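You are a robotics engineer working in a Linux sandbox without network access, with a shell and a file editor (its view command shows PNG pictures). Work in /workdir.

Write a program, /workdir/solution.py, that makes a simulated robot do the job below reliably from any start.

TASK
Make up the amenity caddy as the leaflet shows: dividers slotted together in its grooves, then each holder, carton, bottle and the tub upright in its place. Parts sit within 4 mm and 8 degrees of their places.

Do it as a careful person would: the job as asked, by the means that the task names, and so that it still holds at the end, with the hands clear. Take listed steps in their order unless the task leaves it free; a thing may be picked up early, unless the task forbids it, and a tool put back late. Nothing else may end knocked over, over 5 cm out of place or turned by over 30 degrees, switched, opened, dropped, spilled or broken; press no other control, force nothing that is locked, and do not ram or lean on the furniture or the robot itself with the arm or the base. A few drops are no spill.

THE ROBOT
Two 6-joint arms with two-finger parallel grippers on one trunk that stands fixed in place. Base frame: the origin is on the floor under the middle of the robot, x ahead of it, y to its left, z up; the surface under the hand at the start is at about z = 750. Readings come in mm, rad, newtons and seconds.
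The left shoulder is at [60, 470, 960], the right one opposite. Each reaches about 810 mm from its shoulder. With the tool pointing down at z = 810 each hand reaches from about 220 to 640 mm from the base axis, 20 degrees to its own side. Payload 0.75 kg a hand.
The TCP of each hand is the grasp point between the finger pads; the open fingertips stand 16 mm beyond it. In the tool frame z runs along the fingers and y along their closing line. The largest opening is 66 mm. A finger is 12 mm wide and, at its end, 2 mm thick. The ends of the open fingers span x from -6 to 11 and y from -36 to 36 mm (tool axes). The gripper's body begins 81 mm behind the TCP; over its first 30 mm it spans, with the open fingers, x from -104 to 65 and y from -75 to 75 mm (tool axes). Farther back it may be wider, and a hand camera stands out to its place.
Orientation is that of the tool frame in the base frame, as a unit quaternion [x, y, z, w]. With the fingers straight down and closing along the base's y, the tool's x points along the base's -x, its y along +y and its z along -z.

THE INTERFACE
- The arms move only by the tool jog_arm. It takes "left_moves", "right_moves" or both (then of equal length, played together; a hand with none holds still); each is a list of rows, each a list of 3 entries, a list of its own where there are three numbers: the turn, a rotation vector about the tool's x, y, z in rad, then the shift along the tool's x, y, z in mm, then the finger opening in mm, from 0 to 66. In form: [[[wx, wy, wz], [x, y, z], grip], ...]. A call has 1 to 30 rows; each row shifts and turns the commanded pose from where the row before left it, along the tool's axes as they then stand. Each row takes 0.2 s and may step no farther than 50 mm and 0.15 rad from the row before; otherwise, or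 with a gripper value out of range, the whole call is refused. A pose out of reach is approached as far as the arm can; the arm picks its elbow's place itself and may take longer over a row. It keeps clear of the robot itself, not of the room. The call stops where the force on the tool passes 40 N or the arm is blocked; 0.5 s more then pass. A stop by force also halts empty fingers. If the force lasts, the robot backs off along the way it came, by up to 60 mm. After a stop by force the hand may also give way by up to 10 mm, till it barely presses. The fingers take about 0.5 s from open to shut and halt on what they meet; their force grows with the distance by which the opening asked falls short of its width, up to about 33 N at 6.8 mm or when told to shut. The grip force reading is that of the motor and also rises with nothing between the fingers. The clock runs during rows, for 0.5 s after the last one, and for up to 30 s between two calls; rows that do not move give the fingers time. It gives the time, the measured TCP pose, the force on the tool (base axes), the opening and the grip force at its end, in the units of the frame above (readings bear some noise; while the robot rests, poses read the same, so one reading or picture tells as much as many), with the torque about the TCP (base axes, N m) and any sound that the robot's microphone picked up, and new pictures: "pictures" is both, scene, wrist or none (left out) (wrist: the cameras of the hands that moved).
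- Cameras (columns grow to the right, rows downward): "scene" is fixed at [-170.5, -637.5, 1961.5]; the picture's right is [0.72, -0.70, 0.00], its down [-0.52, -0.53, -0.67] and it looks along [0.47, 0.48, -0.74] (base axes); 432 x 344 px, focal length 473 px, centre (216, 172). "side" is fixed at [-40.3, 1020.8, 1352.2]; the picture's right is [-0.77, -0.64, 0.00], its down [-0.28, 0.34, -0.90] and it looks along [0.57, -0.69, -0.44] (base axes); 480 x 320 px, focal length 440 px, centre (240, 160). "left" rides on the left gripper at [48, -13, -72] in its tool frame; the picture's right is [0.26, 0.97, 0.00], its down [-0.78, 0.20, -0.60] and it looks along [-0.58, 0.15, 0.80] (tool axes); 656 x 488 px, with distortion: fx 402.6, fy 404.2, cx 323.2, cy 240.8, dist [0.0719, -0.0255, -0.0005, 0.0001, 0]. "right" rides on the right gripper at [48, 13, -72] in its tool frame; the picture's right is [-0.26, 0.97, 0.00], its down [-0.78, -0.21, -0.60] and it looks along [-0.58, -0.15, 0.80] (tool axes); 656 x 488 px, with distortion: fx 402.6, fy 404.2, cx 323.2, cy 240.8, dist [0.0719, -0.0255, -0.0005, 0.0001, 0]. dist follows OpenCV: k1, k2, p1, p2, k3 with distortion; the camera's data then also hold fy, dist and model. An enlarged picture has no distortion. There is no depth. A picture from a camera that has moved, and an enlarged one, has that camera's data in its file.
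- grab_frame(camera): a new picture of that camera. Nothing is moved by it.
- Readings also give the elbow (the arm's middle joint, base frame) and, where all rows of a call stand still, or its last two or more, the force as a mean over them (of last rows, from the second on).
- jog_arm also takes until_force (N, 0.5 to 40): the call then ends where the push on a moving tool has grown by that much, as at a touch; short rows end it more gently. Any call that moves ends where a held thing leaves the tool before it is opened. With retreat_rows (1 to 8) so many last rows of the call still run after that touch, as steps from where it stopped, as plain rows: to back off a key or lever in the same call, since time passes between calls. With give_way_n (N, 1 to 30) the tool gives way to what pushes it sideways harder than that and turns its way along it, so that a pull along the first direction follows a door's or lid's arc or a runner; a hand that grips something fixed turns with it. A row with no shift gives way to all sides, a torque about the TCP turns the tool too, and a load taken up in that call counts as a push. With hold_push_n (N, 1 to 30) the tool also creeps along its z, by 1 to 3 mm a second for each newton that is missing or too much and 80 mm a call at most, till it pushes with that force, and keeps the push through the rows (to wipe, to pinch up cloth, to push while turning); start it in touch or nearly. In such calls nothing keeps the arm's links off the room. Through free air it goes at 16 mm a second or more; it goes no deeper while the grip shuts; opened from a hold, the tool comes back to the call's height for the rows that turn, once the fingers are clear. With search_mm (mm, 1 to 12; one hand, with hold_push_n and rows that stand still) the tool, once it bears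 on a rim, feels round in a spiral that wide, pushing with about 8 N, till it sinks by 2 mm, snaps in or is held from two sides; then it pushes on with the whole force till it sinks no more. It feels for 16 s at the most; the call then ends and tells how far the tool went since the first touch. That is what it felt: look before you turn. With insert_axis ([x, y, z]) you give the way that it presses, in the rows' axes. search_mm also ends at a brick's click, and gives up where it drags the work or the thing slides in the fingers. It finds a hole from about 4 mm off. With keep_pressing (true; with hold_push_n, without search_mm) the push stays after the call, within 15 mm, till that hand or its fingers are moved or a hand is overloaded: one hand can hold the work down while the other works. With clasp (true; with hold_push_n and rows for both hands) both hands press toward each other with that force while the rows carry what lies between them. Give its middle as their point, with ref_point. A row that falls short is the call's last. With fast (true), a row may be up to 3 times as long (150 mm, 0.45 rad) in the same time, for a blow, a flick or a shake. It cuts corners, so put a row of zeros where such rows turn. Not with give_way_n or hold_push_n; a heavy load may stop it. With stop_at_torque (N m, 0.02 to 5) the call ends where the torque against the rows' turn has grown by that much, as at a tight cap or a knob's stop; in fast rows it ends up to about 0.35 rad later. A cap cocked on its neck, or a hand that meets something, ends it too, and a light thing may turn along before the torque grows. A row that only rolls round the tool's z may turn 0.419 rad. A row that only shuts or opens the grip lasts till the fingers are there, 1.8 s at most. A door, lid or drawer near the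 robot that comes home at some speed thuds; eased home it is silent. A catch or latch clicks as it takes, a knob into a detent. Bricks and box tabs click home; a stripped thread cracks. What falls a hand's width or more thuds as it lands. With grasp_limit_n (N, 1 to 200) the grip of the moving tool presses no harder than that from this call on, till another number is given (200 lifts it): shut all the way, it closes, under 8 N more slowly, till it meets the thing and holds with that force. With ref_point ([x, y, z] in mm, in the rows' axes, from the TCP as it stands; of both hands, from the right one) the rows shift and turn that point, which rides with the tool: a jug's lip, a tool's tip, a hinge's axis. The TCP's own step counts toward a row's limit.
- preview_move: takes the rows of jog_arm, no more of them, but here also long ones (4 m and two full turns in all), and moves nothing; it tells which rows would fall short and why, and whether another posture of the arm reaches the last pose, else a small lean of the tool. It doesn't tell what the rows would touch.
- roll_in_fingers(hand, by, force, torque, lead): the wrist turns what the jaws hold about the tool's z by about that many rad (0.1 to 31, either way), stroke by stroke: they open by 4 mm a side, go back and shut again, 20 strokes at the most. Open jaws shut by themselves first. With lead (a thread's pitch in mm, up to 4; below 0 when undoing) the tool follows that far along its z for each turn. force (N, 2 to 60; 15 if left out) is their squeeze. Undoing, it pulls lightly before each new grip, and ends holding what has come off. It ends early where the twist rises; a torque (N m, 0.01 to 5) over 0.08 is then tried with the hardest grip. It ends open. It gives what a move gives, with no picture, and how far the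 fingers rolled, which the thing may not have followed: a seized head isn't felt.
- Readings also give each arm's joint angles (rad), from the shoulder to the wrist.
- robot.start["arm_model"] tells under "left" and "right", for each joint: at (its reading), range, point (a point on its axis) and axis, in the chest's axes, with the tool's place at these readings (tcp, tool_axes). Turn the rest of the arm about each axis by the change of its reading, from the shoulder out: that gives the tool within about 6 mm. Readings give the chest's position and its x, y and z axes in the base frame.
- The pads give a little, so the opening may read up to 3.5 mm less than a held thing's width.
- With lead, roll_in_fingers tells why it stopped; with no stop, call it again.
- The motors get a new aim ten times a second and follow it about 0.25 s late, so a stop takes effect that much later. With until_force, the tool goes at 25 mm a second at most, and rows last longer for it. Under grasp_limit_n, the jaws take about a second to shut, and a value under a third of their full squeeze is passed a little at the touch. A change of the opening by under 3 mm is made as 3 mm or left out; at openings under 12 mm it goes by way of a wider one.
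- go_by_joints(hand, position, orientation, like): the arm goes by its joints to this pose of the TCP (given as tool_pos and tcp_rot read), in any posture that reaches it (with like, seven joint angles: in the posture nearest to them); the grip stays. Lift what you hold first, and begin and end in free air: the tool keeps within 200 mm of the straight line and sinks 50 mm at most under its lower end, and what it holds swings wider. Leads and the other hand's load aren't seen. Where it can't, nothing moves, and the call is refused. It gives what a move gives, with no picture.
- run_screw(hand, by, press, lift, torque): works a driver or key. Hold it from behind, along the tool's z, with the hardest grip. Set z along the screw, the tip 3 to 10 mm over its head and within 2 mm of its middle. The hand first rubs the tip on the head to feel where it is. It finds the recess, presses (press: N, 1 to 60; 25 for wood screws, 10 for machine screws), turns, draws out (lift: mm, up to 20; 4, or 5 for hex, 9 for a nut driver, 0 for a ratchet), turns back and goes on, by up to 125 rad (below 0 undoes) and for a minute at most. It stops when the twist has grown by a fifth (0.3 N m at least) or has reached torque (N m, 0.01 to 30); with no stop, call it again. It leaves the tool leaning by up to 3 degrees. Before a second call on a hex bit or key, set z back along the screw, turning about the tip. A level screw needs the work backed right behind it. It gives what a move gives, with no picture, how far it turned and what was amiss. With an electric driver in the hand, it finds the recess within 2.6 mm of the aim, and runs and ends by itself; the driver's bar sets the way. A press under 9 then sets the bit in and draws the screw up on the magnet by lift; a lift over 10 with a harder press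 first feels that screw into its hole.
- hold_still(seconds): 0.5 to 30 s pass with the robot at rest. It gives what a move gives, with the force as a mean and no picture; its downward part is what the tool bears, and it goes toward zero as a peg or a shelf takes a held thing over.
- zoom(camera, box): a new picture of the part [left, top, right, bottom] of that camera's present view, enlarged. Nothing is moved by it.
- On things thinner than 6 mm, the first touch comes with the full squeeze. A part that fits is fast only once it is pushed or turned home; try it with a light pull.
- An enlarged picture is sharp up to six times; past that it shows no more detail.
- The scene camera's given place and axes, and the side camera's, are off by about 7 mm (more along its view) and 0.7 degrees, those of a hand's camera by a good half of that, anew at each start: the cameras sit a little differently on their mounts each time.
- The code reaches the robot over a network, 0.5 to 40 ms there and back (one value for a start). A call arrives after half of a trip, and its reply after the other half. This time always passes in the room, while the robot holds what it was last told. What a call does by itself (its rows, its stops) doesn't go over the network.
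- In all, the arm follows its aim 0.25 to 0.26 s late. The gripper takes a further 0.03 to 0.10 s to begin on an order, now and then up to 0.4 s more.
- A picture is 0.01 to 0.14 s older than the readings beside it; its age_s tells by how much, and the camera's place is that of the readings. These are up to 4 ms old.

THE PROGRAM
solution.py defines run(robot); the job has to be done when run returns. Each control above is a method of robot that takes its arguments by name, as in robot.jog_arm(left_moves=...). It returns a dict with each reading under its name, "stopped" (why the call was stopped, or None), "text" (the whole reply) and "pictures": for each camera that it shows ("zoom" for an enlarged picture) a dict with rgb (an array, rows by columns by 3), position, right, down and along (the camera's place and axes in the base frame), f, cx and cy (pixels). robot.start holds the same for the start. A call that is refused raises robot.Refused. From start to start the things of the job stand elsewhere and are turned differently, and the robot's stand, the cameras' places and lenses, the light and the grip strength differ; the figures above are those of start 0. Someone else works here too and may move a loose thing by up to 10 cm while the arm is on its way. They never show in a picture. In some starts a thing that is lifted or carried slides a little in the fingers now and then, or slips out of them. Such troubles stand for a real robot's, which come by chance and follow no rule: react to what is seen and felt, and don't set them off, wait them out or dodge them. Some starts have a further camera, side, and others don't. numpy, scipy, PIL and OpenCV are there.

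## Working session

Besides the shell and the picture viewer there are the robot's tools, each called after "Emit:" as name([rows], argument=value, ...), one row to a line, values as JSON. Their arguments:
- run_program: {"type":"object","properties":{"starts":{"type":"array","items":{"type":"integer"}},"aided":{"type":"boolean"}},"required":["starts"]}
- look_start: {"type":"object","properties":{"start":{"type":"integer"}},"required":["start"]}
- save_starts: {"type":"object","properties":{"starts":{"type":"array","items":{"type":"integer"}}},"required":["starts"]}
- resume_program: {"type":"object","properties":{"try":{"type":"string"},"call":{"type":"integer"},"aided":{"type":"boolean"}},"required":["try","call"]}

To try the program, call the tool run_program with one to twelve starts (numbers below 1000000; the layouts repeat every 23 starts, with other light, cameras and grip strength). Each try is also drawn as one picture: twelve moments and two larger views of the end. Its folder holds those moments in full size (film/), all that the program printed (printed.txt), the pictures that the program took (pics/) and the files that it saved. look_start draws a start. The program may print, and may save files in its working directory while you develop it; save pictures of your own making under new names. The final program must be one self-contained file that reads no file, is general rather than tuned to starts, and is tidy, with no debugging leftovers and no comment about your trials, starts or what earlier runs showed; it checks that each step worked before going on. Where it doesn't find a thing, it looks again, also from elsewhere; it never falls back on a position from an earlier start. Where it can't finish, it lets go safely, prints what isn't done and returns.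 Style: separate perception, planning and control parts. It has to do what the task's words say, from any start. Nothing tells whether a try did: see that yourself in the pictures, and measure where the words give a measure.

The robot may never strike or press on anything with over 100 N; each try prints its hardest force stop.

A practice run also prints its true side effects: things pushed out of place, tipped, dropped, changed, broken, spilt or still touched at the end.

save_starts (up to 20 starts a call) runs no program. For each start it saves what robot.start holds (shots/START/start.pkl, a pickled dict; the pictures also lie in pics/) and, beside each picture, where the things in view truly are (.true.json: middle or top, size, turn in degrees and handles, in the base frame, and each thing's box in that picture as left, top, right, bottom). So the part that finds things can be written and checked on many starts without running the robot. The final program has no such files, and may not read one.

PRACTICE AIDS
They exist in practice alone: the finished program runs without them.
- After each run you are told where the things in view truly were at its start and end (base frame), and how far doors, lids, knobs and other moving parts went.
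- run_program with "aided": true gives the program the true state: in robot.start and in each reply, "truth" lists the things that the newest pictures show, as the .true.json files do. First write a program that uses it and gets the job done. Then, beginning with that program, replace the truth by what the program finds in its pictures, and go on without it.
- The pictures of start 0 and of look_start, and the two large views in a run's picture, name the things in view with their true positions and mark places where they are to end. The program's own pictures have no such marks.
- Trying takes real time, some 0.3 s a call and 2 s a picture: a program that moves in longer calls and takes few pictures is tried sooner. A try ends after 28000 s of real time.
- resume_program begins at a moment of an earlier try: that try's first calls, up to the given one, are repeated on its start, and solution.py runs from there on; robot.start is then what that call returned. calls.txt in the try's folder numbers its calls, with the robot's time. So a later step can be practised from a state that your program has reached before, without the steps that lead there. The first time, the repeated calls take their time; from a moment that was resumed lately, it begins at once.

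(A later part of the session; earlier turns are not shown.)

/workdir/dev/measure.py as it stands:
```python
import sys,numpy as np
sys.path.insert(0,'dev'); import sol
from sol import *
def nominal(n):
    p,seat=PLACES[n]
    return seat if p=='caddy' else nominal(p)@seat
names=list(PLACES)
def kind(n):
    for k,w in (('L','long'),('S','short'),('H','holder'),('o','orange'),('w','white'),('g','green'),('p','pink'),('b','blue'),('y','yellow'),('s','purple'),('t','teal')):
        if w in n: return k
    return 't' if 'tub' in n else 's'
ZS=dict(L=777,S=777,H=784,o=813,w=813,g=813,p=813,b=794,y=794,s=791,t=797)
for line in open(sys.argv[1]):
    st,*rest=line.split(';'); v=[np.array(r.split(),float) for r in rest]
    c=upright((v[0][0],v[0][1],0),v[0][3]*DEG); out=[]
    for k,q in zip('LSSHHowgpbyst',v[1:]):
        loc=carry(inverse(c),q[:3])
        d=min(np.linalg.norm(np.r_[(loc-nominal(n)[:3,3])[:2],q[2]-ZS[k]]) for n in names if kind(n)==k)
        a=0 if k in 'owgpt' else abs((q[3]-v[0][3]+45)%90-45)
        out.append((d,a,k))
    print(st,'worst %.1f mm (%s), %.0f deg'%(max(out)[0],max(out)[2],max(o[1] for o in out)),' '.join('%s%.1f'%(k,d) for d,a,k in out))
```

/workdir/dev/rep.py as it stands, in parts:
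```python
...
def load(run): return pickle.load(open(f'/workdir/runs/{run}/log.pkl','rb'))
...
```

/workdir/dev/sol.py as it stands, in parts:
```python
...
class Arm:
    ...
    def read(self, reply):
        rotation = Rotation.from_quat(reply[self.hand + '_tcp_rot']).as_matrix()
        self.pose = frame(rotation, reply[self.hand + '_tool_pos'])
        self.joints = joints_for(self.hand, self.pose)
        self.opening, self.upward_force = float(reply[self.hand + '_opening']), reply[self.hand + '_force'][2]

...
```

```bash
cd /workdir && python3 - <<'E'
import re
s=open('dev/measure.py').read()
a=s.index("def kind"); b=s.index("ZS=")
s=s[:a]+"""def kind(n):
    return {'long divider':'L','tub':'t','dental kit':'b','shower cap':'y','soap':'s','shampoo':'o','conditioner':'w','shower gel':'g','lotion':'p'}.get(n) or ('S' if 'short' in n else 'H')
"""+s[b:]
open('dev/measure.py','w').write(s)
E
python3 dev/measure.py tmp/end027.txt; for s in 160 167 169; do grep -n -B3 -A6 STOPPED runs/027_start$s/log.txt | cut -c1-220; echo ----; done
```

```text
157 worst 3.8 mm (g), 1 deg L0.8 S0.5 S1.5 H2.2 H0.8 o1.6 w0.5 g3.8 p2.7 b2.5 y1.3 s1.2 t2.6
158 worst 2.9 mm (b), 1 deg L0.5 S1.1 S1.1 H0.9 H1.1 o1.8 w2.2 g1.8 p1.2 b2.9 y1.7 s1.3 t1.3
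159 worst 2.8 mm (y), 1 deg L0.6 S0.5 S0.5 H1.7 H2.0 o0.7 w1.0 g1.7 p1.9 b0.3 y2.8 s1.5 t0.8
160 worst 3.3 mm (w), 1 deg L0.5 S0.5 S1.1 H1.5 H2.6 o2.3 w3.3 g0.2 p0.2 b1.5 y0.9 s2.6 t2.3
161 worst 2.5 mm (y), 1 deg L1.0 S0.7 S1.1 H0.5 H1.4 o0.6 w1.6 g1.1 p1.6 b2.0 y2.5 s0.8 t0.8
162 worst 2.6 mm (p), 1 deg L0.6 S0.5 S0.5 H1.7 H0.2 o0.7 w1.0 g2.3 p2.6 b1.9 y0.6 s0.2 t1.4
163 worst 2.0 mm (w), 1 deg L0.5 S0.7 S0.5 H1.5 H1.5 o1.4 w2.0 g1.8 p1.5 b1.9 y1.4 s0.4 t1.4
164 worst 2.7 mm (w), 1 deg L0.5 S1.6 S1.8 H1.5 H2.1 o1.5 w2.7 g1.2 p0.9 b1.1 y1.5 s1.3 t2.2
165 worst 2.4 mm (t), 1 deg L0.5 S0.5 S0.5 H0.9 H0.8 o0.8 w0.8 g1.8 p1.8 b2.2 y0.9 s0.8 t2.4
166 worst 3.2 mm (g), 1 deg L0.5 S0.7 S0.5 H2.6 H1.0 o0.9 w1.7 g3.2 p2.0 b1.1 y0.5 s1.5 t2.4
167 worst 2.9 mm (w), 1 deg L0.5 S0.5 S1.1 H0.9 H2.4 o2.8 w2.9 g0.8 p0.2 b0.8 y0.6 s1.5 t0.8
169 worst 3.5 mm (p), 1 deg L1.1 S1.1 S0.5 H1.7 H0.8 o1.9 w0.8 g2.0 p3.5 b2.9 y0.9 s1.3 t1.9
691-[491 680s]  mv r [ 547.7 -219.   872.7] miss [-0.9  0.7 -0.6] [-0.1  0.   0.1] F [2.  0.9 3.9] 
692-[492 682s]  mv r [ 547.9 -219.3  834.7] miss [-1.2  0.9  0.2] [0.  0.1 0.2] F [-0.1  0.8  2.7] C
693-[493 684s]  grip r 0 -> 29.5 19.3
694:[494 686s] STOPPED stopped in row 5 (right hand): the held thing left the tool; the commanded pose is now the measured one
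695-[494 686s] TEXT stopped in row 5 (right hand): the held thing left the tool; the commanded pose is now the measured one
696-[495 687s]  mv r [ 546.7 -218.3  859.5] miss [-0.3 -0.3 -1.8] [-0.1  0.3  0.1] F [0.7 0.4 0.5] 
697-[495 687s] ## approach
698-[495 687s] ## plan
699-[496 690s]  mv l [192.4  33.1 918.6] miss [0.2 1.1 3.7] [-0.7 -0.1 -0.5] F [-0.6 -0.3  1.7] 
700-[497 694s]  mv r [308.2 -40.8 964.7] miss [-0.2 -0.1  0.3] [-0.1 -1.2 -0. ] F [-5.  -6.5 -1.7] 
----
239-[161 222s] ## approach
240-[161 222s] ## plan
241-[162 228s]  mv r [212.   33.9 905.7] miss [ 2.5 -1.4 -7.6] [-1.1 -1.  -0.1] F [-0.3  6.5  0.4] 
242:[163 230s] STOPPED stopped in row 5 (left hand): the held thing left the tool; the commanded pose is now the measured one
243-[163 230s] TEXT stopped in row 5 (left hand): the held thing left the tool; the commanded pose is now the measured one
244-[164 232s] ## lose first holder
245-[164 232s] ## fetch first holder
246-[164 232s] ## find ['first holder'] [515.2 250.9]
247-[164 232s] ## inspect [515.2 250.9] 500 ['first holder']
248-[165 236s]  mv r [ 330. -330.  980.] miss [-0.3 -0.3 -2.5] [-0.2  0.1  0.1] F [-0.5  0.  -0.1] 
----
286-[203 271s] ## approach
287-[203 271s] ## plan
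288-[204 277s]  mv r [193.7   2.4 905.9] miss [2.3 1.6 1.3] [ 0.1 -0.2  0. ] F [-0.6  5.  -0.5] 
289:[205 278s] STOPPED stopped in row 5 (left hand): the held thing left the tool; the commanded pose is now the measured one
290-[205 278s] TEXT stopped in row 5 (left hand): the held thing left the tool; the commanded pose is now the measured one
291-[206 280s] ## lose first holder
292-[206 280s] ## fetch first holder
293-[206 280s] ## find ['first holder'] [525.8 304. ]
294-[206 280s] ## inspect [525.8 304. ] 500 ['first holder']
295-[207 284s]  mv r [ 330. -330.  980.] miss [0.6 2.  2.6] [ 0.6 -0.1 -0.1] F [-1.3 -0.1 -0.6] 
----
```

```bash
cd /workdir && sed -n 680,775p runs/027_start160/log.txt | cut -c1-200
```

```text
[484 673s]  mv r [310.5   2.5 905.9] miss [ 1.7 -0.9  1. ] [-0.3 -0.4  0.1] F [-0.4 -1.7 -5.9] 
[485 673s] look l caddy+77/230 seho+91/36 shge+91/38 lodi? fishdi? seshdi? fiho+62/29 tub+92/28 deki+95/60 shca+99/48 soap+92/16 shamp+92/35 condi+93/40
[486 673s] look r caddy+85/44~2 seho+81/22 shge+64/58 fitr+99/142 fiho+75/37 deki+81/35 shamp? condi+91/17
[486 673s]   rel shge caddy+seho+shge [-1.2  0.2  0. ] tilt [ 0.2 -0.1] yaw 0.00 sd [0.41, 0.39, 0.23] h -0.0..0.1
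[486 673s] ## install lotion
[486 673s] ## fetch lotion
[486 673s] ## take_hold lotion
[487 677s]  mv r [ 535.3 -225.7  914.2] miss [-2.  -0.1  0.1] [0.1 0.2 0.1] F [-5.8 -1.9 -1.9] 
[488 677s] look r lotio+90/61~6
[489 679s]  mv r [ 547.7 -218.9  874.7] miss [-1.3  1.6  0.6] [ 0.3  0.3 -0.1] F [-8.2 -3.5  2.4] 
[490 679s] look r lotio+80/85
[491 680s]  mv r [ 547.7 -219.   872.7] miss [-0.9  0.7 -0.6] [-0.1  0.   0.1] F [2.  0.9 3.9] 
[492 682s]  mv r [ 547.9 -219.3  834.7] miss [-1.2  0.9  0.2] [0.  0.1 0.2] F [-0.1  0.8  2.7] C
[493 684s]  grip r 0 -> 29.5 19.3
[494 686s] STOPPED stopped in row 5 (right hand): the held thing left the tool; the commanded pose is now the measured one
[494 686s] TEXT stopped in row 5 (right hand): the held thing left the tool; the commanded pose is now the measured one
[495 687s]  mv r [ 546.7 -218.3  859.5] miss [-0.3 -0.3 -1.8] [-0.1  0.3  0.1] F [0.7 0.4 0.5] 
[495 687s] ## approach
[495 687s] ## plan
[496 690s]  mv l [192.4  33.1 918.6] miss [0.2 1.1 3.7] [-0.7 -0.1 -0.5] F [-0.6 -0.3  1.7] 
[497 694s]  mv r [308.2 -40.8 964.7] miss [-0.2 -0.1  0.3] [-0.1 -1.2 -0. ] F [-5.  -6.5 -1.7] 
[498 694s] look l caddy+66/148 seho+82/47 lotio+63/41~7 totr+84/120 lodi? fishdi?86/9 seshdi? fiho+56/21 tub+94/35 deki+98/65 shca+95/67 soap+91/29 shamp+86/46 condi+86/33 shge+92/41
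[499 694s] look r caddy?42/27 seho? lotio+58/83 fitr+100/35~5 fiho?45/27 deki+80/63~3 shamp? condi+83/16
[499 694s]   rel lotio caddy+lotio+seho [  4.6   1.6 111. ] tilt [2.5 6. ] yaw 0.00 sd [0.46, 0.94, 1.14] h 109.2..112.7
[500 698s]  mv r [311.1 -30.2 895.4] miss [ 2.   2.9 10.5] [ 1.5 -0.7  0.2] F [ 1.6  5.  13.4] 
[501 698s] look l caddy+63/143 seho+69/32 lotio+69/43~9 totr+91/60 lodi? fishdi?72/10 seshdi? fiho+62/22 tub+80/36 deki+97/63 shca+94/67 soap+90/28 shamp+85/46 condi+85/34 shge+90/42
[502 698s] look r caddy+95/26 seho!37/25 lotio+57/80 fitr+100/32 fishdi? fiho?41/15 deki+89/26 shamp? condi? shge+62/18
[502 698s]   rel lotio caddy+lotio+seho [ 3.  -0.  54.4] tilt [-1.7 -4.9] yaw 0.00 sd [0.32, 0.47, 0.5] h 53.0..55.8
[502 698s] ## enter
[503 704s]  stir r 1.2 miss [ 2.2  3.9 16.3] F [ 5.8 11.3 10.6]
[504 704s] look l caddy+67/144 seho+66/31 lotio+83/44~16 totr+81/60 lodi? fishdi?86/8 seshdi? fiho+63/22 tub+91/24 deki+98/61 shca+96/66 soap+90/26 shamp+87/46 condi+87/34 shge+86/42
[505 704s] look r caddy+68/28~2 seho?50/14 lotio?47/76 fitr+100/32~3 fiho!40/20 deki+97/41 shamp? condi? shge+58/25
[505 704s]   rel lotio caddy+lotio+seho [ 4.8 -3.2 47.3] tilt [-1.5 -8.2] yaw 0.00 sd [0.75, 0.61, 0.61] h 45.1..49.6
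[506 706s]  mv r [310.  -27.1 905.1] miss [-0.2 -0.2  0.3] [0. 0. 0.] F [0.  2.8 5.1] 
[507 708s]  mv r [311.1 -35.8 903.8] miss [ 0.9 -1.3  4.5] [ 0.4 -0.3 -0.1] F [4.8 7.8 4.1] 
[508 709s]  mv r [311.1 -35.8 903.8] miss [2.1 1.6 3.4] [ 0.7 -0.3 -0.2] F [-2.9 -4.8  9.5] 
[509 714s]  stir r 1.5 miss [ 2.8  3.  11. ] F [ 5.6 10.   9.6]
[510 714s] look l caddy+69/139 seho+77/25 lotio+86/41~14 totr+98/64 lodi? fishdi?86/8 seshdi? fiho+62/22 tub+93/23 deki+98/61 shca+95/67 soap+90/25 shamp+86/46 condi+86/34 shge+91/42
[511 714s] look r caddy!38/28 seho? lotio+79/64~4 fitr+100/28~3 fiho?46/34 shamp? condi?91/13
[511 714s]   rel lotio caddy+lotio+seho [ 8.9  1.9 40.9] tilt [-0.6 -7.7] yaw 0.00 sd [0.96, 0.98, 0.94] h 38.9..43.0
[512 716s]  mv r [313.4 -32.3 912.2] miss [-1.  -2.3 -5.7] [-1.   0.2  0. ] F [-1.7 -1.2 -4.2] 
[513 720s]  mv r [310.5 -37.  910.7] miss [ 3.  -2.9 -2. ] [-0.5 -0.6  0.2] F [7.4 7.3 0. ] 
[514 721s]  mv r [310.5 -37.  910.7] miss [ 0.6 -0.2 -0.6] [ 0.2  0.1 -0.2] F [ 1.5  1.  -3.5] 
[515 726s]  stir r 1.8 miss [1.7 1.7 6.9] F [4.9 6.1 3.2]
[516 726s] look l caddy+71/140 seho+80/26 lotio+93/37~10 totr+97/64 lodi? fishdi?88/8 seshdi? fiho+69/22 tub+90/22 deki+98/63 shca+96/67 soap+90/28 shamp+86/46 condi+86/34 shge+92/42
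[517 726s] look r caddy?39/11 seho? lotio+78/60~2 fitr+80/72~4 shamp?95/11 condi+94/23~5
[517 726s]   rel lotio caddy+lotio+seho [ 5.6 -2.3 42.4] tilt [-1.8 -4.6] yaw 0.00 sd [0.97, 0.79, 0.63] h 41.1..43.8
[518 728s]  mv r [310.7 -35.4 912.1] miss [-0.4 -1.  -3.5] [-0.4  0.4 -0.3] F [-1.6 -0.2 -4.4] 
[518 728s] #FAILED enter
[519 729s]  mv r [310.3 -36.4 919.1] miss [-1.3 -0.7 -4.8] [-0.3  0.1 -0.1] F [-0.3  0.2 -6.7] 
[519 729s] ## approach
[519 729s] ## plan
[520 734s]  mv l [312.7  99.  918.8] miss [ 0.6 -0.1 -0.9] [ 0.   0.  -0.1] F [ 3.8 -3.5 -1.6] 
[521 736s]  mv r [309.8 -37.9 986.7] miss [-1.8 -0.1 -4.5] [-0.5  0.3  0.2] F [-1.1  0.6  1.7] 
[522 736s] look l caddy+93/66 seho+74/34 lotio+93/55~11 totr+95/184~5 lodi!25/19 fishdi? seshdi? tub+78/55 shca+93/41 soap+84/27 condi+92/38~4 shge+85/39
[523 736s] look r caddy? seho? lotioW83/62~10 fitr+71/181~15
[523 736s]   rel lotio caddy+lotio+seho [  6.   -4.8 113.1] tilt [ 0.  -0.2] yaw 0.00 sd [1.39, 1.65, 1.65] h 113.0..113.1
[524 740s]  mv r [309.4 -37.1 913.1] miss [0.6 1.4 0.7] [0.2 0.2 0.3] F [0.9 0.7 4.2] 
[525 740s] look l caddy+86/65 seho+67/35 lotio+88/38~8 totr+98/182 lodi!23/19 fishdi? seshdi? tub+85/24 shca+87/40 soap+84/27 condi+92/40 shge+87/39
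[526 740s] look r caddy+62/44 seho? lotio+83/59 fitr+90/143~11 shamp? condi?
[526 740s]   rel lotio caddy+lotio+seho [-6.8 -5.3 42.4] tilt [-0.1  0.7] yaw 0.00 sd [0.39, 0.93, 0.63] h 42.2..42.6
[526 740s] ## enter
[527 742s]  mv r [309.5 -37.1 910.6] miss [0.8 0.2 1.4] [ 0.4 -0.5  0.1] F [-1.  -0.5 -6.4] 
[528 742s]  mv r [309.5 -37.1 910.6] miss [0.5 0.6 1.3] [ 0.2 -0.1 -0. ] F [-7.9 -7.2  0.7] 
[529 747s]  stir r 1.2 miss [0.5 0.1 0.6] F [ 7.5  6.8 -4. ]
[530 747s] look l caddy+91/63 seho+70/36 lotio+91/25 totr+98/187 lodi!20/19 fishdi? seshdi? tub+80/39 shca+91/42 soap+86/27 condi+90/41 shge+82/39
[531 747s] look r caddy+91/31 seho? lotio+84/62~2 fitr+85/128 fiho? deki+93/24 shamp? condi?
[531 747s]   rel lotio caddy+lotio+seho [ 0.3  0.9 35.9] tilt [0.  0.1] yaw 0.00 sd [0.3, 0.6, 0.28] h 35.8..35.9
[531 747s] ## lower
[531 747s] ## sink 0
[532 750s]  mv r [309.7 -37.2 894.1] miss [ 0.6 -0.5  0.3] [ 0.1 -0.5 -0. ] F [1.9 1.6 2.9] C
[533 751s]  mv r [309.7 -37.2 886.4] miss [ 0.4  0.1 -0. ] [ 0.1 -0.  -0.1] F [1.6 1.1 2.4] C
[534 752s]  mv r [309.8 -37.2 878.4] miss [ 0.  -0.5  0.3] [ 0.1 -0.2 -0.2] F [2.2 1.4 2.9] C
[535 754s]  mv r [309.8 -37.1 870.7] miss [1.9 0.3 0.3] [ 0.2 -0.4 -0.1] F [-7.1 -5.5  1.2] C
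[536 755s]  mv r [309.9 -37.1 863.3] miss [1.7 0.4 2.3] [ 0.4 -0.2 -0.3] F [2.7 1.2 4.9] C
[538 756s] look l caddy+90/64 seho+72/37 lotio+59/14~2 totr+98/151 lodi!26/19 fishdi? seshdi? tub+80/27 shca+90/40 soap+83/27 condi+91/41 shge+78/37
[539 756s] look r caddy+96/50 seho+83/25~2 lotio+81/62 fitr+85/84 fishdi? fiho?100/11 deki? shamp?53/13 condi+100/17 shge?46/23
[539 756s]   rel lotio caddy+lotio+seho [-1.6  1.   1.3] tilt [0.1 1. ] yaw 0.00 sd [0.27, 0.52, 0.25] h 1.0..1.6
[539 756s] ## release
[540 758s]  grip r 42.5828449750166 -> 42.5 0.0
[541 760s]  mv r [311.9 -37.3 929.5] miss [ 0.1 -0.3  1.2] [0.1 0.2 0.2] F [-0.7 -0.5 -7.6] 
[542 760s] look l caddy+88/64 seho+69/37 lotio+86/24 totr+96/186 lodi!20/19 fishdi? seshdi? tub+83/42 shca+94/41 soap+87/27 condi+91/41 shge+81/39
[543 760s] look r caddy+95/36 seho? lotio? fitr+85/169~8 shamp+92/29
[543 760s]   rel lotio caddy+lotio+seho [-1.7  1.  -0.2] tilt [-0.  0.] yaw 0.00 sd [0.72, 0.95, 0.77] h -0.2..-0.2
[543 760s] ## missing_from_caddy ['long divider', 'first short divider', 'second short divider', 'first holder', 'second holder', 'tub', 'soap', 'shower cap', 'dental kit', 'shampoo', 'conditioner', '
[543 760s] ## inspect [289.7  -2.1] 330 ['left']
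[544 765s]  mv r [ 330. -330.  980.] miss [-2.9  1.1  2. ] [ 1.  -0.1 -0.3] F [2.7 1.1 0.4] 
[545 769s]  mv l [173.9  54.6 987.1] miss [ 2.6  1.  -0.7] [-0.  -0.2 -0.2] F [ 0.1  0.9 -2.8] 
[546 769s] look l caddy+91/232 totr+96/142 lodi? fishdi?99/10 seshdi? fiho+71/35 seho+68/40 tub+90/50 deki+98/54 shca+91/57 soap+88/15 shamp+81/30 condi+87/40 shge+86/41 lotio+91/42
[546 769s] ## inspect [289.7  -2.2] 330 ['right']
[547 773s]  mv l [330. 330. 980.] miss [ 0.7 -0.5 -1.5] [-0.5 -0.1 -0.1] F [ 1.2 -1.8 -0.8] 
[548 777s]  mv r [173.9 -58.9 987.1] miss [-2.3 -2.2 -1.5] [-0.5 -0.6 -0.4] F [-0.2 -1.9 -1.1] 
[549 777s] look r caddy+93/196 fitr+95/130~26 lodi? fishdi?86/8 seshdi+68/20 fiho+73/37 seho+68/39 tub+76/66 deki+90/28~2 shca+89/59 soap+92/42 shamp+91/39 condi+78/40 shge+80/41 lotio+92/41
[549 777s] ## inspect [289.5  -2.2] 330 ['left']
[550 781s]  mv r [ 330. -330.  980.] miss [-2.4  1.6  2.4] [ 0.9 -0.1 -0.2] F [ 1.9 -0.2  0.4] 
[551 785s]  mv l [128.2 -19.2 962.3] miss [1.6 0.6 0.7] [-0.1 -0.5 -0.1] F [-0.1  3.7 -2.7] 
```

View /workdir/runs/027_start160/film.png

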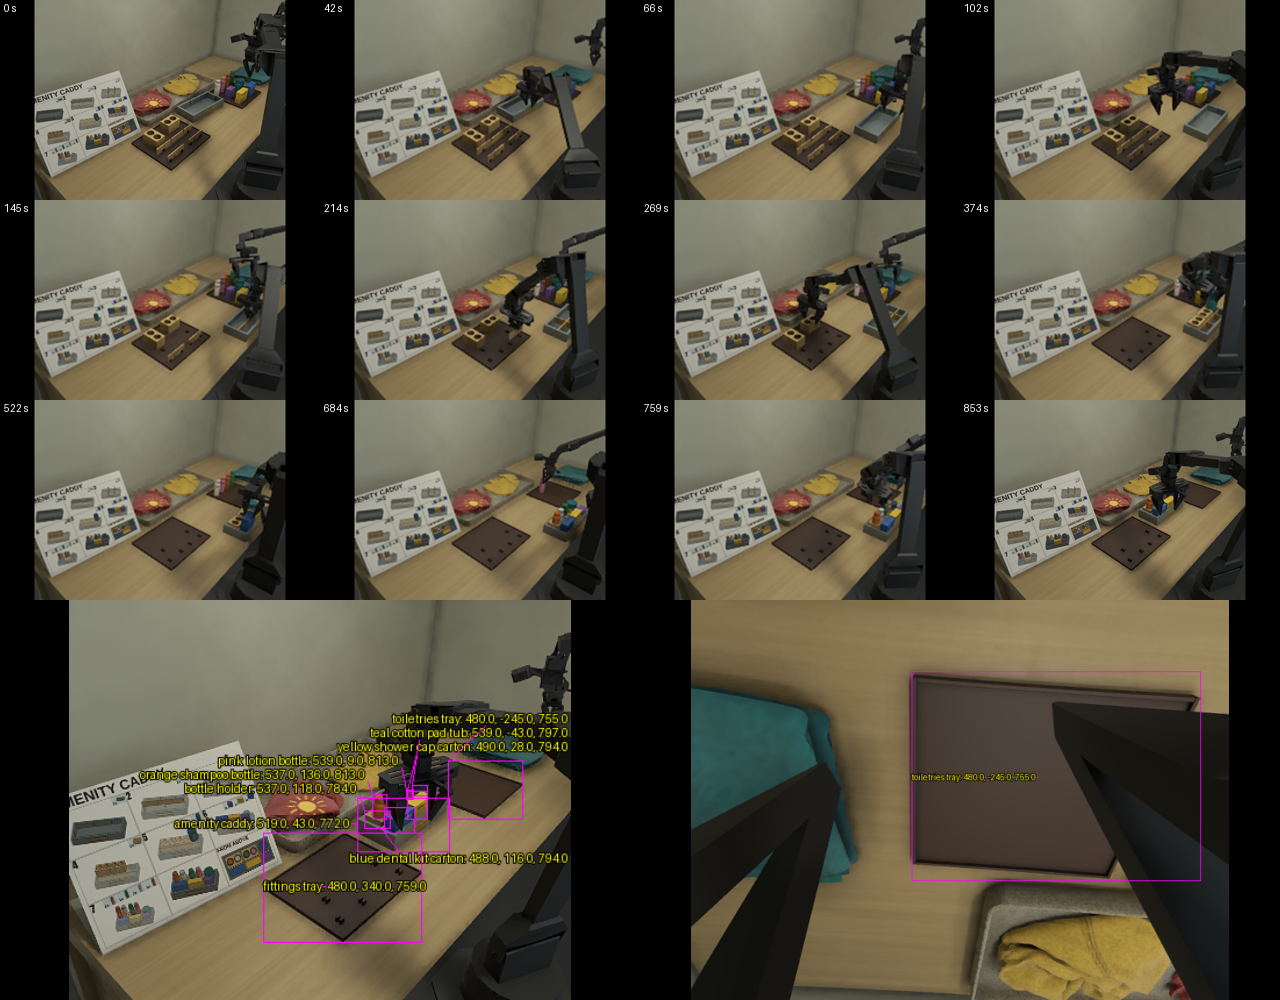

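```bash
cd /workdir && python3 - <<'E'
import pickle,sys,numpy as np
sys.path.insert(0,'dev')
np.set_printoptions(precision=1,suppress=True,linewidth=200)
L=pickle.load(open('runs/027_start160/log.pkl','rb'))
for e in L:
    if e[0]=='call' and 492<=e[1]<=499: print(e[1],e[2],e[4].get('right_opening'),e[4].get('right_grasp_force'))
    if e[0]=='look' and 490<=e[1]<=539 and e[4]['parents'].get('lotion')=='right': print(' look',e[1],e[2],e[4]['poses']['lotion'][:3,3],e[4]['poses']['lotion'][:3,2]*57.3)
E
python3 dev/rep.py 027_start160 498 499 522 523; grep -l "left the tool" runs/0[12][0-9]_start*/log.txt | tr '\n' ' '
```

```text
492 jog_arm 55.1 0.1
493 jog_arm 29.5 19.3
494 jog_arm 23.4 19.7
495 hold_still 23.4 18.9
496 jog_arm 23.4 19.2
497 jog_arm 23.4 19.2
498 grab_frame None None
 look 498 left [30.3  0.1 77.7] [-15.4  -0.  -55.2]
499 grab_frame None None
 look 499 right [30.1 -0.  77.9] [-16.    0.2 -55. ]
 look 501 left [38.9  0.5 76.3] [-23.   -0.2 -52.5]
 look 502 right [39.3  0.9 78.5] [-22.4  -0.5 -52.7]
 look 504 left [54.9  1.6 76.7] [-31.7  -0.9 -47.7]
 look 505 right [54.8  1.6 76.4] [-31.7  -0.9 -47.7]
 look 510 left [67.1  2.1 70.4] [-39.   -1.2 -42. ]
 look 511 right [69.6  0.2 73.3] [-38.8   0.  -42.2]
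 look 516 left [77.4  0.4 66. ] [-43.4  -0.1 -37.5]
 look 517 right [75.7  1.1 66.7] [-42.9  -0.6 -37.9]
 look 522 left [84.9  2.7 68. ] [-44.7  -1.6 -35.9]
 look 523 right [74.4  0.8 67.7] [-42.   -0.3 -38.9]
 look 525 left [74.5  1.1 67.8] [-42.2  -0.5 -38.8]
 look 526 right [74.4  0.9 67.8] [-42.   -0.3 -38.9]
 look 530 left [75.7  0.9 66.5] [-42.7  -0.4 -38.2]
 look 531 right [74.3  0.8 68. ] [-42.   -0.3 -39. ]
 look 538 left [73.2  0.9 68.3] [-41.7  -0.3 -39.3]
 look 539 right [73.9  0.6 68.3] [-41.7  -0.1 -39.3]
runs/015_start106/log.txt runs/017_start111/log.txt runs/017_start112/log.txt runs/017_start118/log.txt runs/018_start133/log.txt runs/020_start114/log.txt runs/024_start137/log.txt runs/027_start160/log.txt runs/027_start167/log.txt runs/027_start169/log.txt 
```

```bash
cd /workdir && cat src/c_vision.py
```

```text
# ======================================================================================
# Perception, part 1: what one picture tells
# ======================================================================================

# A colour is (log R/G, log B/G, log lightness) in a picture balanced on the table.
# paint: the mean colour and its spread, first on faces that look up, then on the sides
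PAINTS = {
    'table': [(0.135, -0.30, -0.10), (0.025, 0.04, 0.28), (0.135, -0.30, -0.10), (0.025, 0.04, 0.28)],
    'wood': [(0.155, -0.38, 0.18), (0.025, 0.04, 0.16), (0.20, -0.46, -0.67), (0.035, 0.055, 0.32)],
    'bore': [(0.24, -0.54, -1.00), (0.04, 0.08, 0.25), (0.24, -0.54, -1.00), (0.04, 0.08, 0.25)],
    'grey': [(-0.04, -0.02, 0.06), (0.025, 0.03, 0.17), (-0.02, -0.09, -0.63), (0.07, 0.10, 0.26)],
    'floor': [(-0.03, -0.02, -0.15), (0.025, 0.04, 0.40), (-0.02, -0.09, -0.63), (0.07, 0.10, 0.26)],
    'groove': [(-0.08, -0.02, -1.10), (0.07, 0.07, 0.45), (-0.08, -0.02, -1.40), (0.07, 0.07, 0.45)],
    'label': [(0.22, -0.80, -0.50), (0.05, 0.14, 0.25), (0.22, -0.80, -0.50), (0.05, 0.14, 0.25)],
    'brown': [(0.17, -0.13, -0.85), (0.04, 0.055, 0.27), (0.22, -0.24, -1.20), (0.045, 0.07, 0.30)],
    'black': [(0.02, -0.05, -1.40), (0.10, 0.12, 0.35), (0.05, -0.10, -1.70), (0.10, 0.15, 0.35)],
    'white': [(0.02, -0.07, 0.43), (0.025, 0.03, 0.13), (0.03, -0.06, -0.14), (0.045, 0.05, 0.29)],
    'yellow': [(0.15, -0.85, 0.24), (0.025, 0.08, 0.14), (0.19, -1.05, -0.42), (0.035, 0.11, 0.33)],
    'orange': [(0.57, -0.80, -0.12), (0.04, 0.09, 0.15), (0.60, -1.05, -0.80), (0.06, 0.22, 0.33)],
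    'pink': [(0.42, 0.11, 0.20), (0.03, 0.04, 0.14), (0.47, 0.13, -0.48), (0.06, 0.06, 0.32)],
    'purple': [(0.27, 0.47, 0.03), (0.03, 0.05, 0.15), (0.31, 0.39, -0.90), (0.08, 0.13, 0.35)],
    'blue': [(-0.37, 0.40, -0.12), (0.045, 0.045, 0.14), (-0.35, 0.37, -0.63), (0.09, 0.08, 0.26)],
    'teal': [(-0.63, -0.01, -0.37), (0.09, 0.035, 0.16), (-0.86, 0.02, -1.10), (0.19, 0.055, 0.31)],
    'gloss': [(-0.55, -0.03, -0.65), (0.20, 0.05, 0.30), (-0.75, 0.00, -1.00), (0.22, 0.06, 0.31)],
    'sheen': [(-0.25, -0.14, -0.80), (0.15, 0.08, 0.33), (-0.25, -0.14, -0.80), (0.15, 0.08, 0.33)],
    'green': [(-0.68, -0.43, -0.44), (0.05, 0.045, 0.14), (-0.80, -0.46, -1.05), (0.11, 0.08, 0.29)],
}
# Each paint has two rows in these tables: its top and its side.
TONE_OF = {paint: 2 * index for index, paint in enumerate(PAINTS)}
TONE_MEANS, TONE_SPREADS = np.array(list(PAINTS.values()), np.float32).reshape(-1, 2, 3).transpose(1, 0, 2)

EDGE_ERROR, SWELL, INDEPENDENT_EDGES = 0.5, 0.3, 25
SHADOW, HAND_SHADOW = 0.35, 0.95

Edges = namedtuple('Edges', 'pixels normals means spreads shadows weights slopes swells')
Sighting = namedtuple('Sighting', 'twist information quality count')


def colour_of(rgb):
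    rgb = np.maximum(rgb, 0) + np.float32(4)
    logs = np.log(rgb)
    return np.stack([logs[..., 0] - logs[..., 1], logs[..., 2] - logs[..., 1], np.log(rgb.sum(-1) / 390)], -1)


def likeness(colours, mean, spreads, shadow=0.0):
    """Near 1 for colours within the spreads of the mean, or darker by a shadow, falling toward 0 farther off."""
    offsets = colours - mean
    offsets[..., 2] -= np.clip(offsets[..., 2], -shadow, 0)
    return 1 / (1 + (((offsets / spreads) ** 2).sum(-1) / 14) ** 2)


def white_balance(rgb):
    """Gains that give the table, which fills much of the picture, its standard colour."""
    pixels = cv2.GaussianBlur(rgb, (0, 0), 2)[::4, ::4].reshape(-1, 3).astype(float)
    a, b, light = colour_of(pixels).T
    wooden = (a > 0) & (a < 0.3) & (b < -0.17) & (b > -0.48) & (light > -1)
    table = np.median(pixels[wooden], axis=0) if wooden.mean() > 0.03 else np.array([150.0, 131.0, 95.0])
    return (np.array([150.0, 131.0, 95.0]) / table).astype(np.float32)


class View:
    """A picture and its camera. pose starts as the robot reads it and is then corrected."""

    def __init__(self, picture, gains):
        self.rgb = cv2.GaussianBlur(picture['rgb'].astype(np.float32), (0, 0), 0.7) * gains
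        self.size = np.array(self.rgb.shape[1::-1])
        axes = np.column_stack([picture['right'], picture['down'], picture['along']])
        self.pose = frame(Rotation.from_matrix(axes).as_matrix(), picture['position'])
        self.focal = np.array([picture['f'], picture.get('fy', picture['f'])], float)
        self.centre = np.array([picture['cx'], picture['cy']]) - 0.5
        self.dist = np.array(picture.get('dist', np.zeros(5)), float)

    @property
    def eye(self):
        return self.pose[:3, 3]

    def distorted(self, flat):
        k1, k2, p1, p2, k3 = self.dist
        x, y = flat[..., 0], flat[..., 1]
        r = np.minimum(x * x + y * y, 1.5)
        gain = 1 + r * (k1 + r * (k2 + r * k3))
        return np.stack([x * gain + 2 * p1 * x * y + p2 * (r + 2 * x * x),
                         y * gain + p1 * (r + 2 * y * y) + 2 * p2 * x * y], -1)

    def project(self, points):
        local = (points - self.eye) @ self.pose[:3, :3]
        flat = local[..., :2] / np.maximum(local[..., 2:], 1e-3)
        return self.distorted(np.clip(flat, -20, 20)) * self.focal + self.centre

    def rays(self, pixels):
        seen = flat = (pixels - self.centre) / self.focal
        for _ in range(4):
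            flat = flat + seen - self.distorted(flat)
        return unit(np.c_[flat, np.ones(len(flat))] @ self.pose[:3, :3].T)

    def shows(self, pixels, margin=3):
        return ((pixels >= margin) & (pixels < self.size - 1 - margin)).all(-1)

    def colours(self, pixels):
        """Colours at a table (rows by columns by 2) of pixel places."""
        pixels = pixels.astype(np.float32)
        return cv2.remap(self.rgb, pixels[..., 0], pixels[..., 1], cv2.INTER_CUBIC, borderMode=cv2.BORDER_REPLICATE)


def cast(eye, rays, bodies):
    """For each ray: how far it gets, the index of the body that it meets (or -1) and the tone there."""
    depth, met = np.full(len(rays), np.inf), np.full(len(rays), -1)
    tones = np.full(len(rays), TONE_OF['table'])
    for index, body in enumerate(bodies):
        rotation = body.pose[:3, :3]
        origin, local = (eye - body.pose[:3, 3]) @ rotation, rays @ rotation
        toward = body.shape.centre - origin
        nearest = np.maximum(local @ toward, 0)
        near = np.flatnonzero(toward @ toward - nearest ** 2 < (body.shape.radius + body.grown) ** 2)
        for solid in body.shape.solids if len(near) else ():
            reach, face = solid.hit(origin, local[near], body.grown)
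            first = (reach < depth[near]) & (reach > 0)
            depth[near[first]], met[near[first]] = reach[first], index
            normals = solid.normals[face[first]]
            grazing = (solid.paint == 'gloss') & ((normals * local[near[first]]).sum(1) > -0.28)
            tones[near[first]] = (np.where(grazing, TONE_OF['sheen'], TONE_OF[solid.paint or body.paint])
                                  + (normals @ rotation[2] < 0.7))
    return depth, met, tones


def edge_points(shape, eye, step):
    """Points and tangents along a shape's edges as seen from eye, all in the shape's frame."""
    lines = list(shape.lines)
    for radius, bottom, top in shape.flanks:
        off = np.arccos(min(radius / max(np.hypot(*eye[:2]), 1e-6), 1))
        for angle in np.arctan2(eye[1], eye[0]) + np.array([-off, off]) if off else ():
            side = radius * np.array([np.cos(angle), np.sin(angle), 0])
            lines.append((side + Z * bottom, side + Z * top))
    points, tangents = [], []
    for start, end in lines:
        length = np.linalg.norm(end - start)
        count = max(int(length / step), 1)
        points.append(start + np.outer((np.arange(count) + 0.5) / count, end - start))
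        tangents.append(np.tile((end - start) / length, (count, 1)))
    for radius, z, x in shape.rings:
        ring = circle(radius, z, x, max(int(2 * np.pi * radius / step), 16))
        points.append(ring)
        tangents.append(np.cross(Z, ring - (x, 0, z)) / radius)
    return np.concatenate(points), np.concatenate(tangents)


def trace(view, body, others, pivot):
    """The edges that a body should show, with the colours to expect on its own side and beyond.

    slopes tell by how many pixels each moves along its normal under a twist about the pivot.
    """
    eye = carry(inverse(body.pose), view.eye)
    pixel = max(np.linalg.norm(eye - body.shape.centre), 80) / view.focal[0]
    points, tangents = edge_points(body.shape, eye, min(7 * pixel, 5))
    points, tangents = carry(body.pose, points), tangents @ body.pose[:3, :3].T
    pixels = view.project(points)
    length = np.linalg.norm(view.project(points + 0.01 * tangents) - pixels, axis=1) / 0.01 * pixel
    spaced = np.diff(np.floor(np.cumsum(np.minimum(1.4 * length, 1))), prepend=0) > 0
    inside = view.shows(pixels, 6) & spaced & (length > 0.2)
    points, tangents, pixels = points[inside], tangents[inside], pixels[inside]
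    gradient = np.stack([view.project(points + 0.01 * axis) - pixels for axis in np.eye(3)], -1) / 0.01
    along = np.einsum('nij,nj->ni', gradient, tangents)
    normals = unit(along[:, ::-1] * (1, -1))
    bodies = [body] + others
    rays = np.concatenate([unit(points - view.eye)] + [view.rays(pixels + s * 2 * normals) for s in (-1, 1)])
    depth, met, tones = (a.reshape(3, -1) for a in cast(view.eye, rays, bodies))
    distance = np.linalg.norm(points - view.eye, axis=1)
    veiled = np.array([b.grown > 0 for b in bodies] + [False])[met[1:]] & (depth[1:] < distance + 25)
    keep = (depth[0] > distance - 0.3) & (met[1:] == 0).any(0) & ~veiled.any(0)
    means, spreads = TONE_MEANS[tones[1:]], TONE_SPREADS[tones[1:]]
    means[..., 2] -= 0.22 * ((depth[1:] > distance + 10) & (met[1:] >= 0) & (tones[1:] % 2 == 0))
    flip = (met[2] == 0) & ((met[1] != 0) | (means[1, :, 2] > means[0, :, 2]))
    normals[flip] *= -1
    means[:, flip], spreads[:, flip] = means[::-1, flip], spreads[::-1, flip]
    difference = means[0] - means[1]
    weights = np.clip(np.linalg.norm(difference / np.hypot(*spreads), axis=1) / 2, 0.2, 1)
    spreads = np.sqrt(spreads ** 2 + (0.15 * difference) ** 2 + (0.01 * np.exp(-means[..., 2:])) ** 2)
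    pull = np.einsum('ni,nij->nj', normals, gradient)
    slopes = np.c_[np.cross(points - pivot, pull), pull]
    swells = np.hypot(SWELL, body.shape.give * np.linalg.norm(pull, axis=1))
    shadows = np.interp(distance, (150, 260), (HAND_SHADOW, SHADOW))
    columns = pixels, normals, means.transpose(1, 0, 2), spreads.transpose(1, 0, 2), shadows, weights, slopes, swells
    return Edges(*(column[keep] for column in columns))


def edge_weight(edges):
    """What one edge point counts for. Neighbours share their errors, so a long outline tells no more than a few."""
    return min(1, INDEPENDENT_EDGES / (edges.weights.sum() + 1e-6)) / EDGE_ERROR ** 2


def edge_evidence(view, edges, reach):
    """Across each edge, pixel by pixel within reach: how much it looks like that edge (0 to 1), and where exactly."""
    offsets = np.arange(-reach - 3, reach + 4)
    places = edges.pixels[:, None] + offsets[:, None] * edges.normals[:, None]
    along = (edges.normals[:, ::-1] * (1, -1))[:, None]
    rgb = np.mean([view.colours(places + s * along) for s in (-2, 0, 2)], axis=0)
    size = np.linalg.norm(gaussian_filter1d(rgb, 0.8, axis=1, order=1), axis=2)
    before, here, after = size[:, 2:-4], size[:, 3:-3], size[:, 4:-2]
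    rows, columns = np.nonzero((here >= before) & (here > after) & view.shows(places[:, 3:-3]))
    inner = colour_of((rgb[rows, columns] + rgb[rows, columns + 1]) / 2)
    outer = colour_of((rgb[rows, columns + 5] + rgb[rows, columns + 6]) / 2)
    means, spreads, shadows = edges.means[rows], edges.spreads[rows], edges.shadows[rows]
    expected = means[:, 0] - means[:, 1]
    way = expected / (spreads ** 2).sum(1)
    share = ((inner - outer) * way).sum(1) / ((expected * way).sum(1) + 1e-6)
    agreement = np.where(edges.weights[rows] > 0.25, np.clip(share / 0.45, 0.05, 1), 0.5)
    contrast = here[rows, columns] / (np.linalg.norm(rgb[rows, columns + 3], axis=1) + 40)
    strength = np.zeros(here.shape)
    strength[rows, columns] = (agreement * contrast ** 2 / (contrast ** 2 + 0.02 ** 2)
                               * (0.05 + 0.95 * likeness(inner, means[:, 0], spreads[:, 0], shadows))
                               * (0.40 + 0.60 * likeness(outer, means[:, 1], spreads[:, 1], shadows)))
    bend = np.minimum(before - 2 * here + after, -1e-6)
    return strength, offsets[3:-3] + np.clip(0.5 * (before - after) / bend, -0.5, 0.5)


def best_guesses(edges, strength, places, covariance, slack, wanted, count=200):
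    """Distinct twists that explain many edges, from guesses built by matching one edge after another."""
    rng = np.random.default_rng(0)
    slopes, reach = edges.slopes, strength.shape[1] // 2
    twists, doubts = np.zeros((count, 6)), np.tile(covariance, (count, 1, 1))
    guesses, promise = np.arange(count), strength.max(1) ** 2 + 1e-6
    for _ in range(9):
        offered = rng.choice(len(slopes), (count, 8), p=promise / promise.sum())
        variances = ((slopes[offered] @ doubts) * slopes[offered]).sum(2)
        picked = offered[guesses, variances.argmax(1)]
        slope, variance = slopes[picked], variances.max(1) + slack ** 2
        misses = places[picked] - (slope * twists).sum(1)[:, None]
        odds = strength[picked] ** 2 * np.exp(-0.5 * misses ** 2 / variance[:, None])
        choice = (np.log(odds + 1e-30) + rng.gumbel(size=odds.shape)).argmax(1)
        lean = np.einsum('gij,gj->gi', doubts, slope) * (odds[guesses, choice] > 0.002)[:, None]
        twists += lean * (misses[guesses, choice] / variance)[:, None]
        doubts -= lean[:, :, None] * lean[:, None, :] / variance[:, None, None]
    twists[0] = 0
    tolerant = gaussian_filter1d(maximum_filter1d(strength, 2 * int(slack) + 1, axis=1), slack / 2, axis=1)
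    moves = twists @ slopes.T
    scores = tolerant[np.arange(len(slopes)), np.clip(np.rint(moves).astype(int) + reach, 0, 2 * reach)].sum(1)
    scores -= 0.5 * (np.linalg.solve(covariance, twists.T).T * twists).sum(1)
    chosen = []
    while len(chosen) < wanted and np.isfinite(scores.max()):
        chosen.append(twists[scores.argmax()])
        scores[np.abs(moves - moves[scores.argmax()]).max(1) < 2.5 * slack] = -np.inf
    return chosen


def polish(edges, strength, places, twist, mean, covariance, slack):
    """Robust least squares on the nearest good edges. Gives the twist, its information and each edge's match.

    A seventh unknown takes up how blur or a dent makes the whole outline swell or shrink.
    """
    slopes, rows = np.c_[edges.slopes, edges.swells], np.arange(len(strength))
    prior, state = block_diag(np.linalg.inv(covariance), 1), np.r_[twist, 0]
    for width in np.geomspace(2 * slack, 1.2, 7):
        misses = places - (slopes @ state)[:, None]
        matches = strength * np.exp(-0.5 * (misses / width) ** 2)
        best = matches.argmax(1)
        match = matches[rows, best]
        weights = match / (1 + (misses[rows, best] / (0.6 * width)) ** 2) * edge_weight(edges)
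        information = (slopes.T * weights) @ slopes
        state = np.linalg.solve(information + prior, slopes.T @ (weights * places[rows, best]) + prior[:, :6] @ mean)
    shared = np.outer(information[6, :6], information[6, :6]) / (information[6, 6] + prior[6, 6])
    return state[:6], information[:6, :6] - shared, match


def fits(view, body, others, covariance, start, doubt, wanted):
    """One round of fitting about a start: for each of some twists, its sighting and the doubt that is left."""
    body = body._replace(pose=nudged(body.pose, start))
    edges = trace(view, body, others, body.pose[:3, 3])
    if edges.weights.sum() < 8:
        return []
    sigma = np.sqrt(((edges.slopes @ doubt) * edges.slopes).sum(1).max())
    slack = float(np.clip(sigma / 6, 1, 3.5))
    strength, places = edge_evidence(view, edges, int(np.clip(3 * sigma + 3, 6, 90)))
    results = []
    for step in best_guesses(edges, strength, places, doubt, slack, wanted) if sigma > 1.5 else [np.zeros(6)]:
        step, information, match = polish(edges, strength, places, step, -start, covariance, slack)
        quality = edges.weights @ np.minimum(match / 0.5, 1) / edges.weights.sum()
        moved = np.abs(edges.slopes @ step).max()
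        left = np.linalg.inv(np.linalg.inv(covariance) + information / INDEPENDENT_EDGES / (1 + moved / 4) ** 2)
        twist = np.r_[turn_of(spin(step[:3]) @ spin(start[:3])), step[3:] + start[3:]]
        results.append((Sighting(twist, information, quality, edges.weights.sum()), left if moved > 1.5 else None))
    return results


def locate(view, body, others, covariance):
    """The twist, within the covariance, that fits a body's edges to the picture. None if little of it can show."""
    covariance = covariance + spread(1e-4, 0.02)
    best, best_score = None, -np.inf
    for sighting, doubt in fits(view, body, others, covariance, np.zeros(6), covariance, 3):
        expected = 0.75 * sighting.count
        for _ in range(4):
            again = [] if doubt is None else fits(view, body, others, covariance, sighting.twist, doubt, 1)
            if again:
                sighting, doubt = again[0]
        sighting = sighting._replace(quality=sighting.quality * min(sighting.count / expected, 1))
        score = sighting.quality - 0.3 * sighting.twist @ np.linalg.solve(covariance, sighting.twist) / sighting.count
        if score > best_score:
            best, best_score = sighting, score
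        if best_score > 0.85:
            break
    return best


def preference(view, first, second, others):
    """By about how many pixels the picture suits the first body better, where the two would look different."""
    corners = view.project(np.concatenate([carry(body.pose, body.shape.corners) for body in (first, second)]))
    low, high = np.clip([corners.min(0), corners.max(0)], 2, view.size - 3)
    step = max(np.sqrt(np.prod(high - low) / 15000), 1)
    pixels = np.dstack(np.meshgrid(*(np.arange(a, b + 1, step) for a, b in zip(low, high)))).reshape(-1, 2)
    (_, met, tones), (_, rival_met, rival_tones) = (cast(view.eye, view.rays(pixels), [body] + others)
                                                    for body in (first, second))
    veiled = np.array([False] + [body.grown > 0 for body in others] + [False])
    telling = (tones != rival_tones) & ~veiled[met] & ~veiled[rival_met]
    if not telling.any():
        return 0.0
    colours = colour_of(view.colours(pixels[None, telling])[0])
    suits = [likeness(colours, TONE_MEANS[t[telling]], TONE_SPREADS[t[telling]], SHADOW) for t in (tones, rival_tones)]
    return float((suits[0] - suits[1]).sum() * step ** 2)


def fills_its_outline(view, body, others):
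    """Whether the picture suits a body better than it suits what would show without it."""
    return preference(view, body, body._replace(shape=SPECK), others) > 0


def likely_places(view, shape, paint, floor, veils, count=6):
    """Upright poses at which a thing's top face matches the picture, mapped onto the plane of that face."""
    cell, half = 2.0, int(np.hypot(*shape.size[:2]) / 4) + 6
    xs, ys = np.meshgrid(np.arange(150, 760, cell), np.arange(-700, 760, cell))
    points = np.dstack([xs, ys, np.full(xs.shape, floor + shape.size[2])])
    pixels = view.project(points)
    tone = TONE_OF[paint]
    match = likeness(colour_of(view.colours(pixels)), TONE_MEANS[tone], TONE_SPREADS[tone] * (1, 1, 1.3)) - 0.5
    seen = view.shows(pixels) & ((points - view.eye) @ view.pose[:3, 2] > 0)
    if not seen.any():
        return []
    coarse = np.dstack(np.meshgrid(*(np.arange(4.0, size, 8) for size in view.size)))
    veiled = cast(view.eye, view.rays(coarse.reshape(-1, 2)), veils)[1].reshape(coarse.shape[:2]) >= 0
    spots = np.minimum(pixels[seen].astype(int) // 8, np.array(veiled.shape[::-1]) - 1)
    seen[seen] = ~veiled[spots[:, 1], spots[:, 0]]
    window = tuple(slice(where.min(), where.max() + 1) for where in np.nonzero(seen))
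    match, points = np.where(seen, match, 0).astype(np.float32)[window], points[window]
    us, vs = np.meshgrid(*[np.arange(-half, half + 1) * cell] * 2)
    grid = np.dstack([us, vs, np.full(us.shape, shape.corners[:, 2].max() - 0.05)])
    best, best_yaw = np.full(match.shape, -1.0), np.zeros(match.shape)
    step = 2.5 * DEG if shape is CADDY else min(10 * DEG, max(shape.size[1], 8) / shape.size[0] / 2)
    for yaw in np.arange(0, np.pi, step) if shape.period else [0.0]:
        local = grid @ spin(Z * yaw)
        outside = shape.hull.distance(local)
        top = outside < 0.3
        for bore in (solid for solid in shape.solids if solid.paint == 'bore'):
            top &= bore.distance(local) > 0
        around = ~top & (outside < 8)
        if shape is CADDY:
            top &= outside > -CADDY_WALL
        kernel = (top / top.sum() - around / around.sum()).astype(np.float32)
        score = cv2.filter2D(match, -1, kernel, borderType=cv2.BORDER_CONSTANT)
        best_yaw[score > best], best = yaw, np.maximum(score, best)
    poses = []
    while len(poses) < count and best.max() > 0.15:
        spot = np.unravel_index(best.argmax(), best.shape)
        poses.append(upright((*points[spot][:2], floor), best_yaw[spot]))
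        best[np.linalg.norm(points - points[spot], axis=2) < max(12, shape.size[0] / 4)] = -1
    return poses
```

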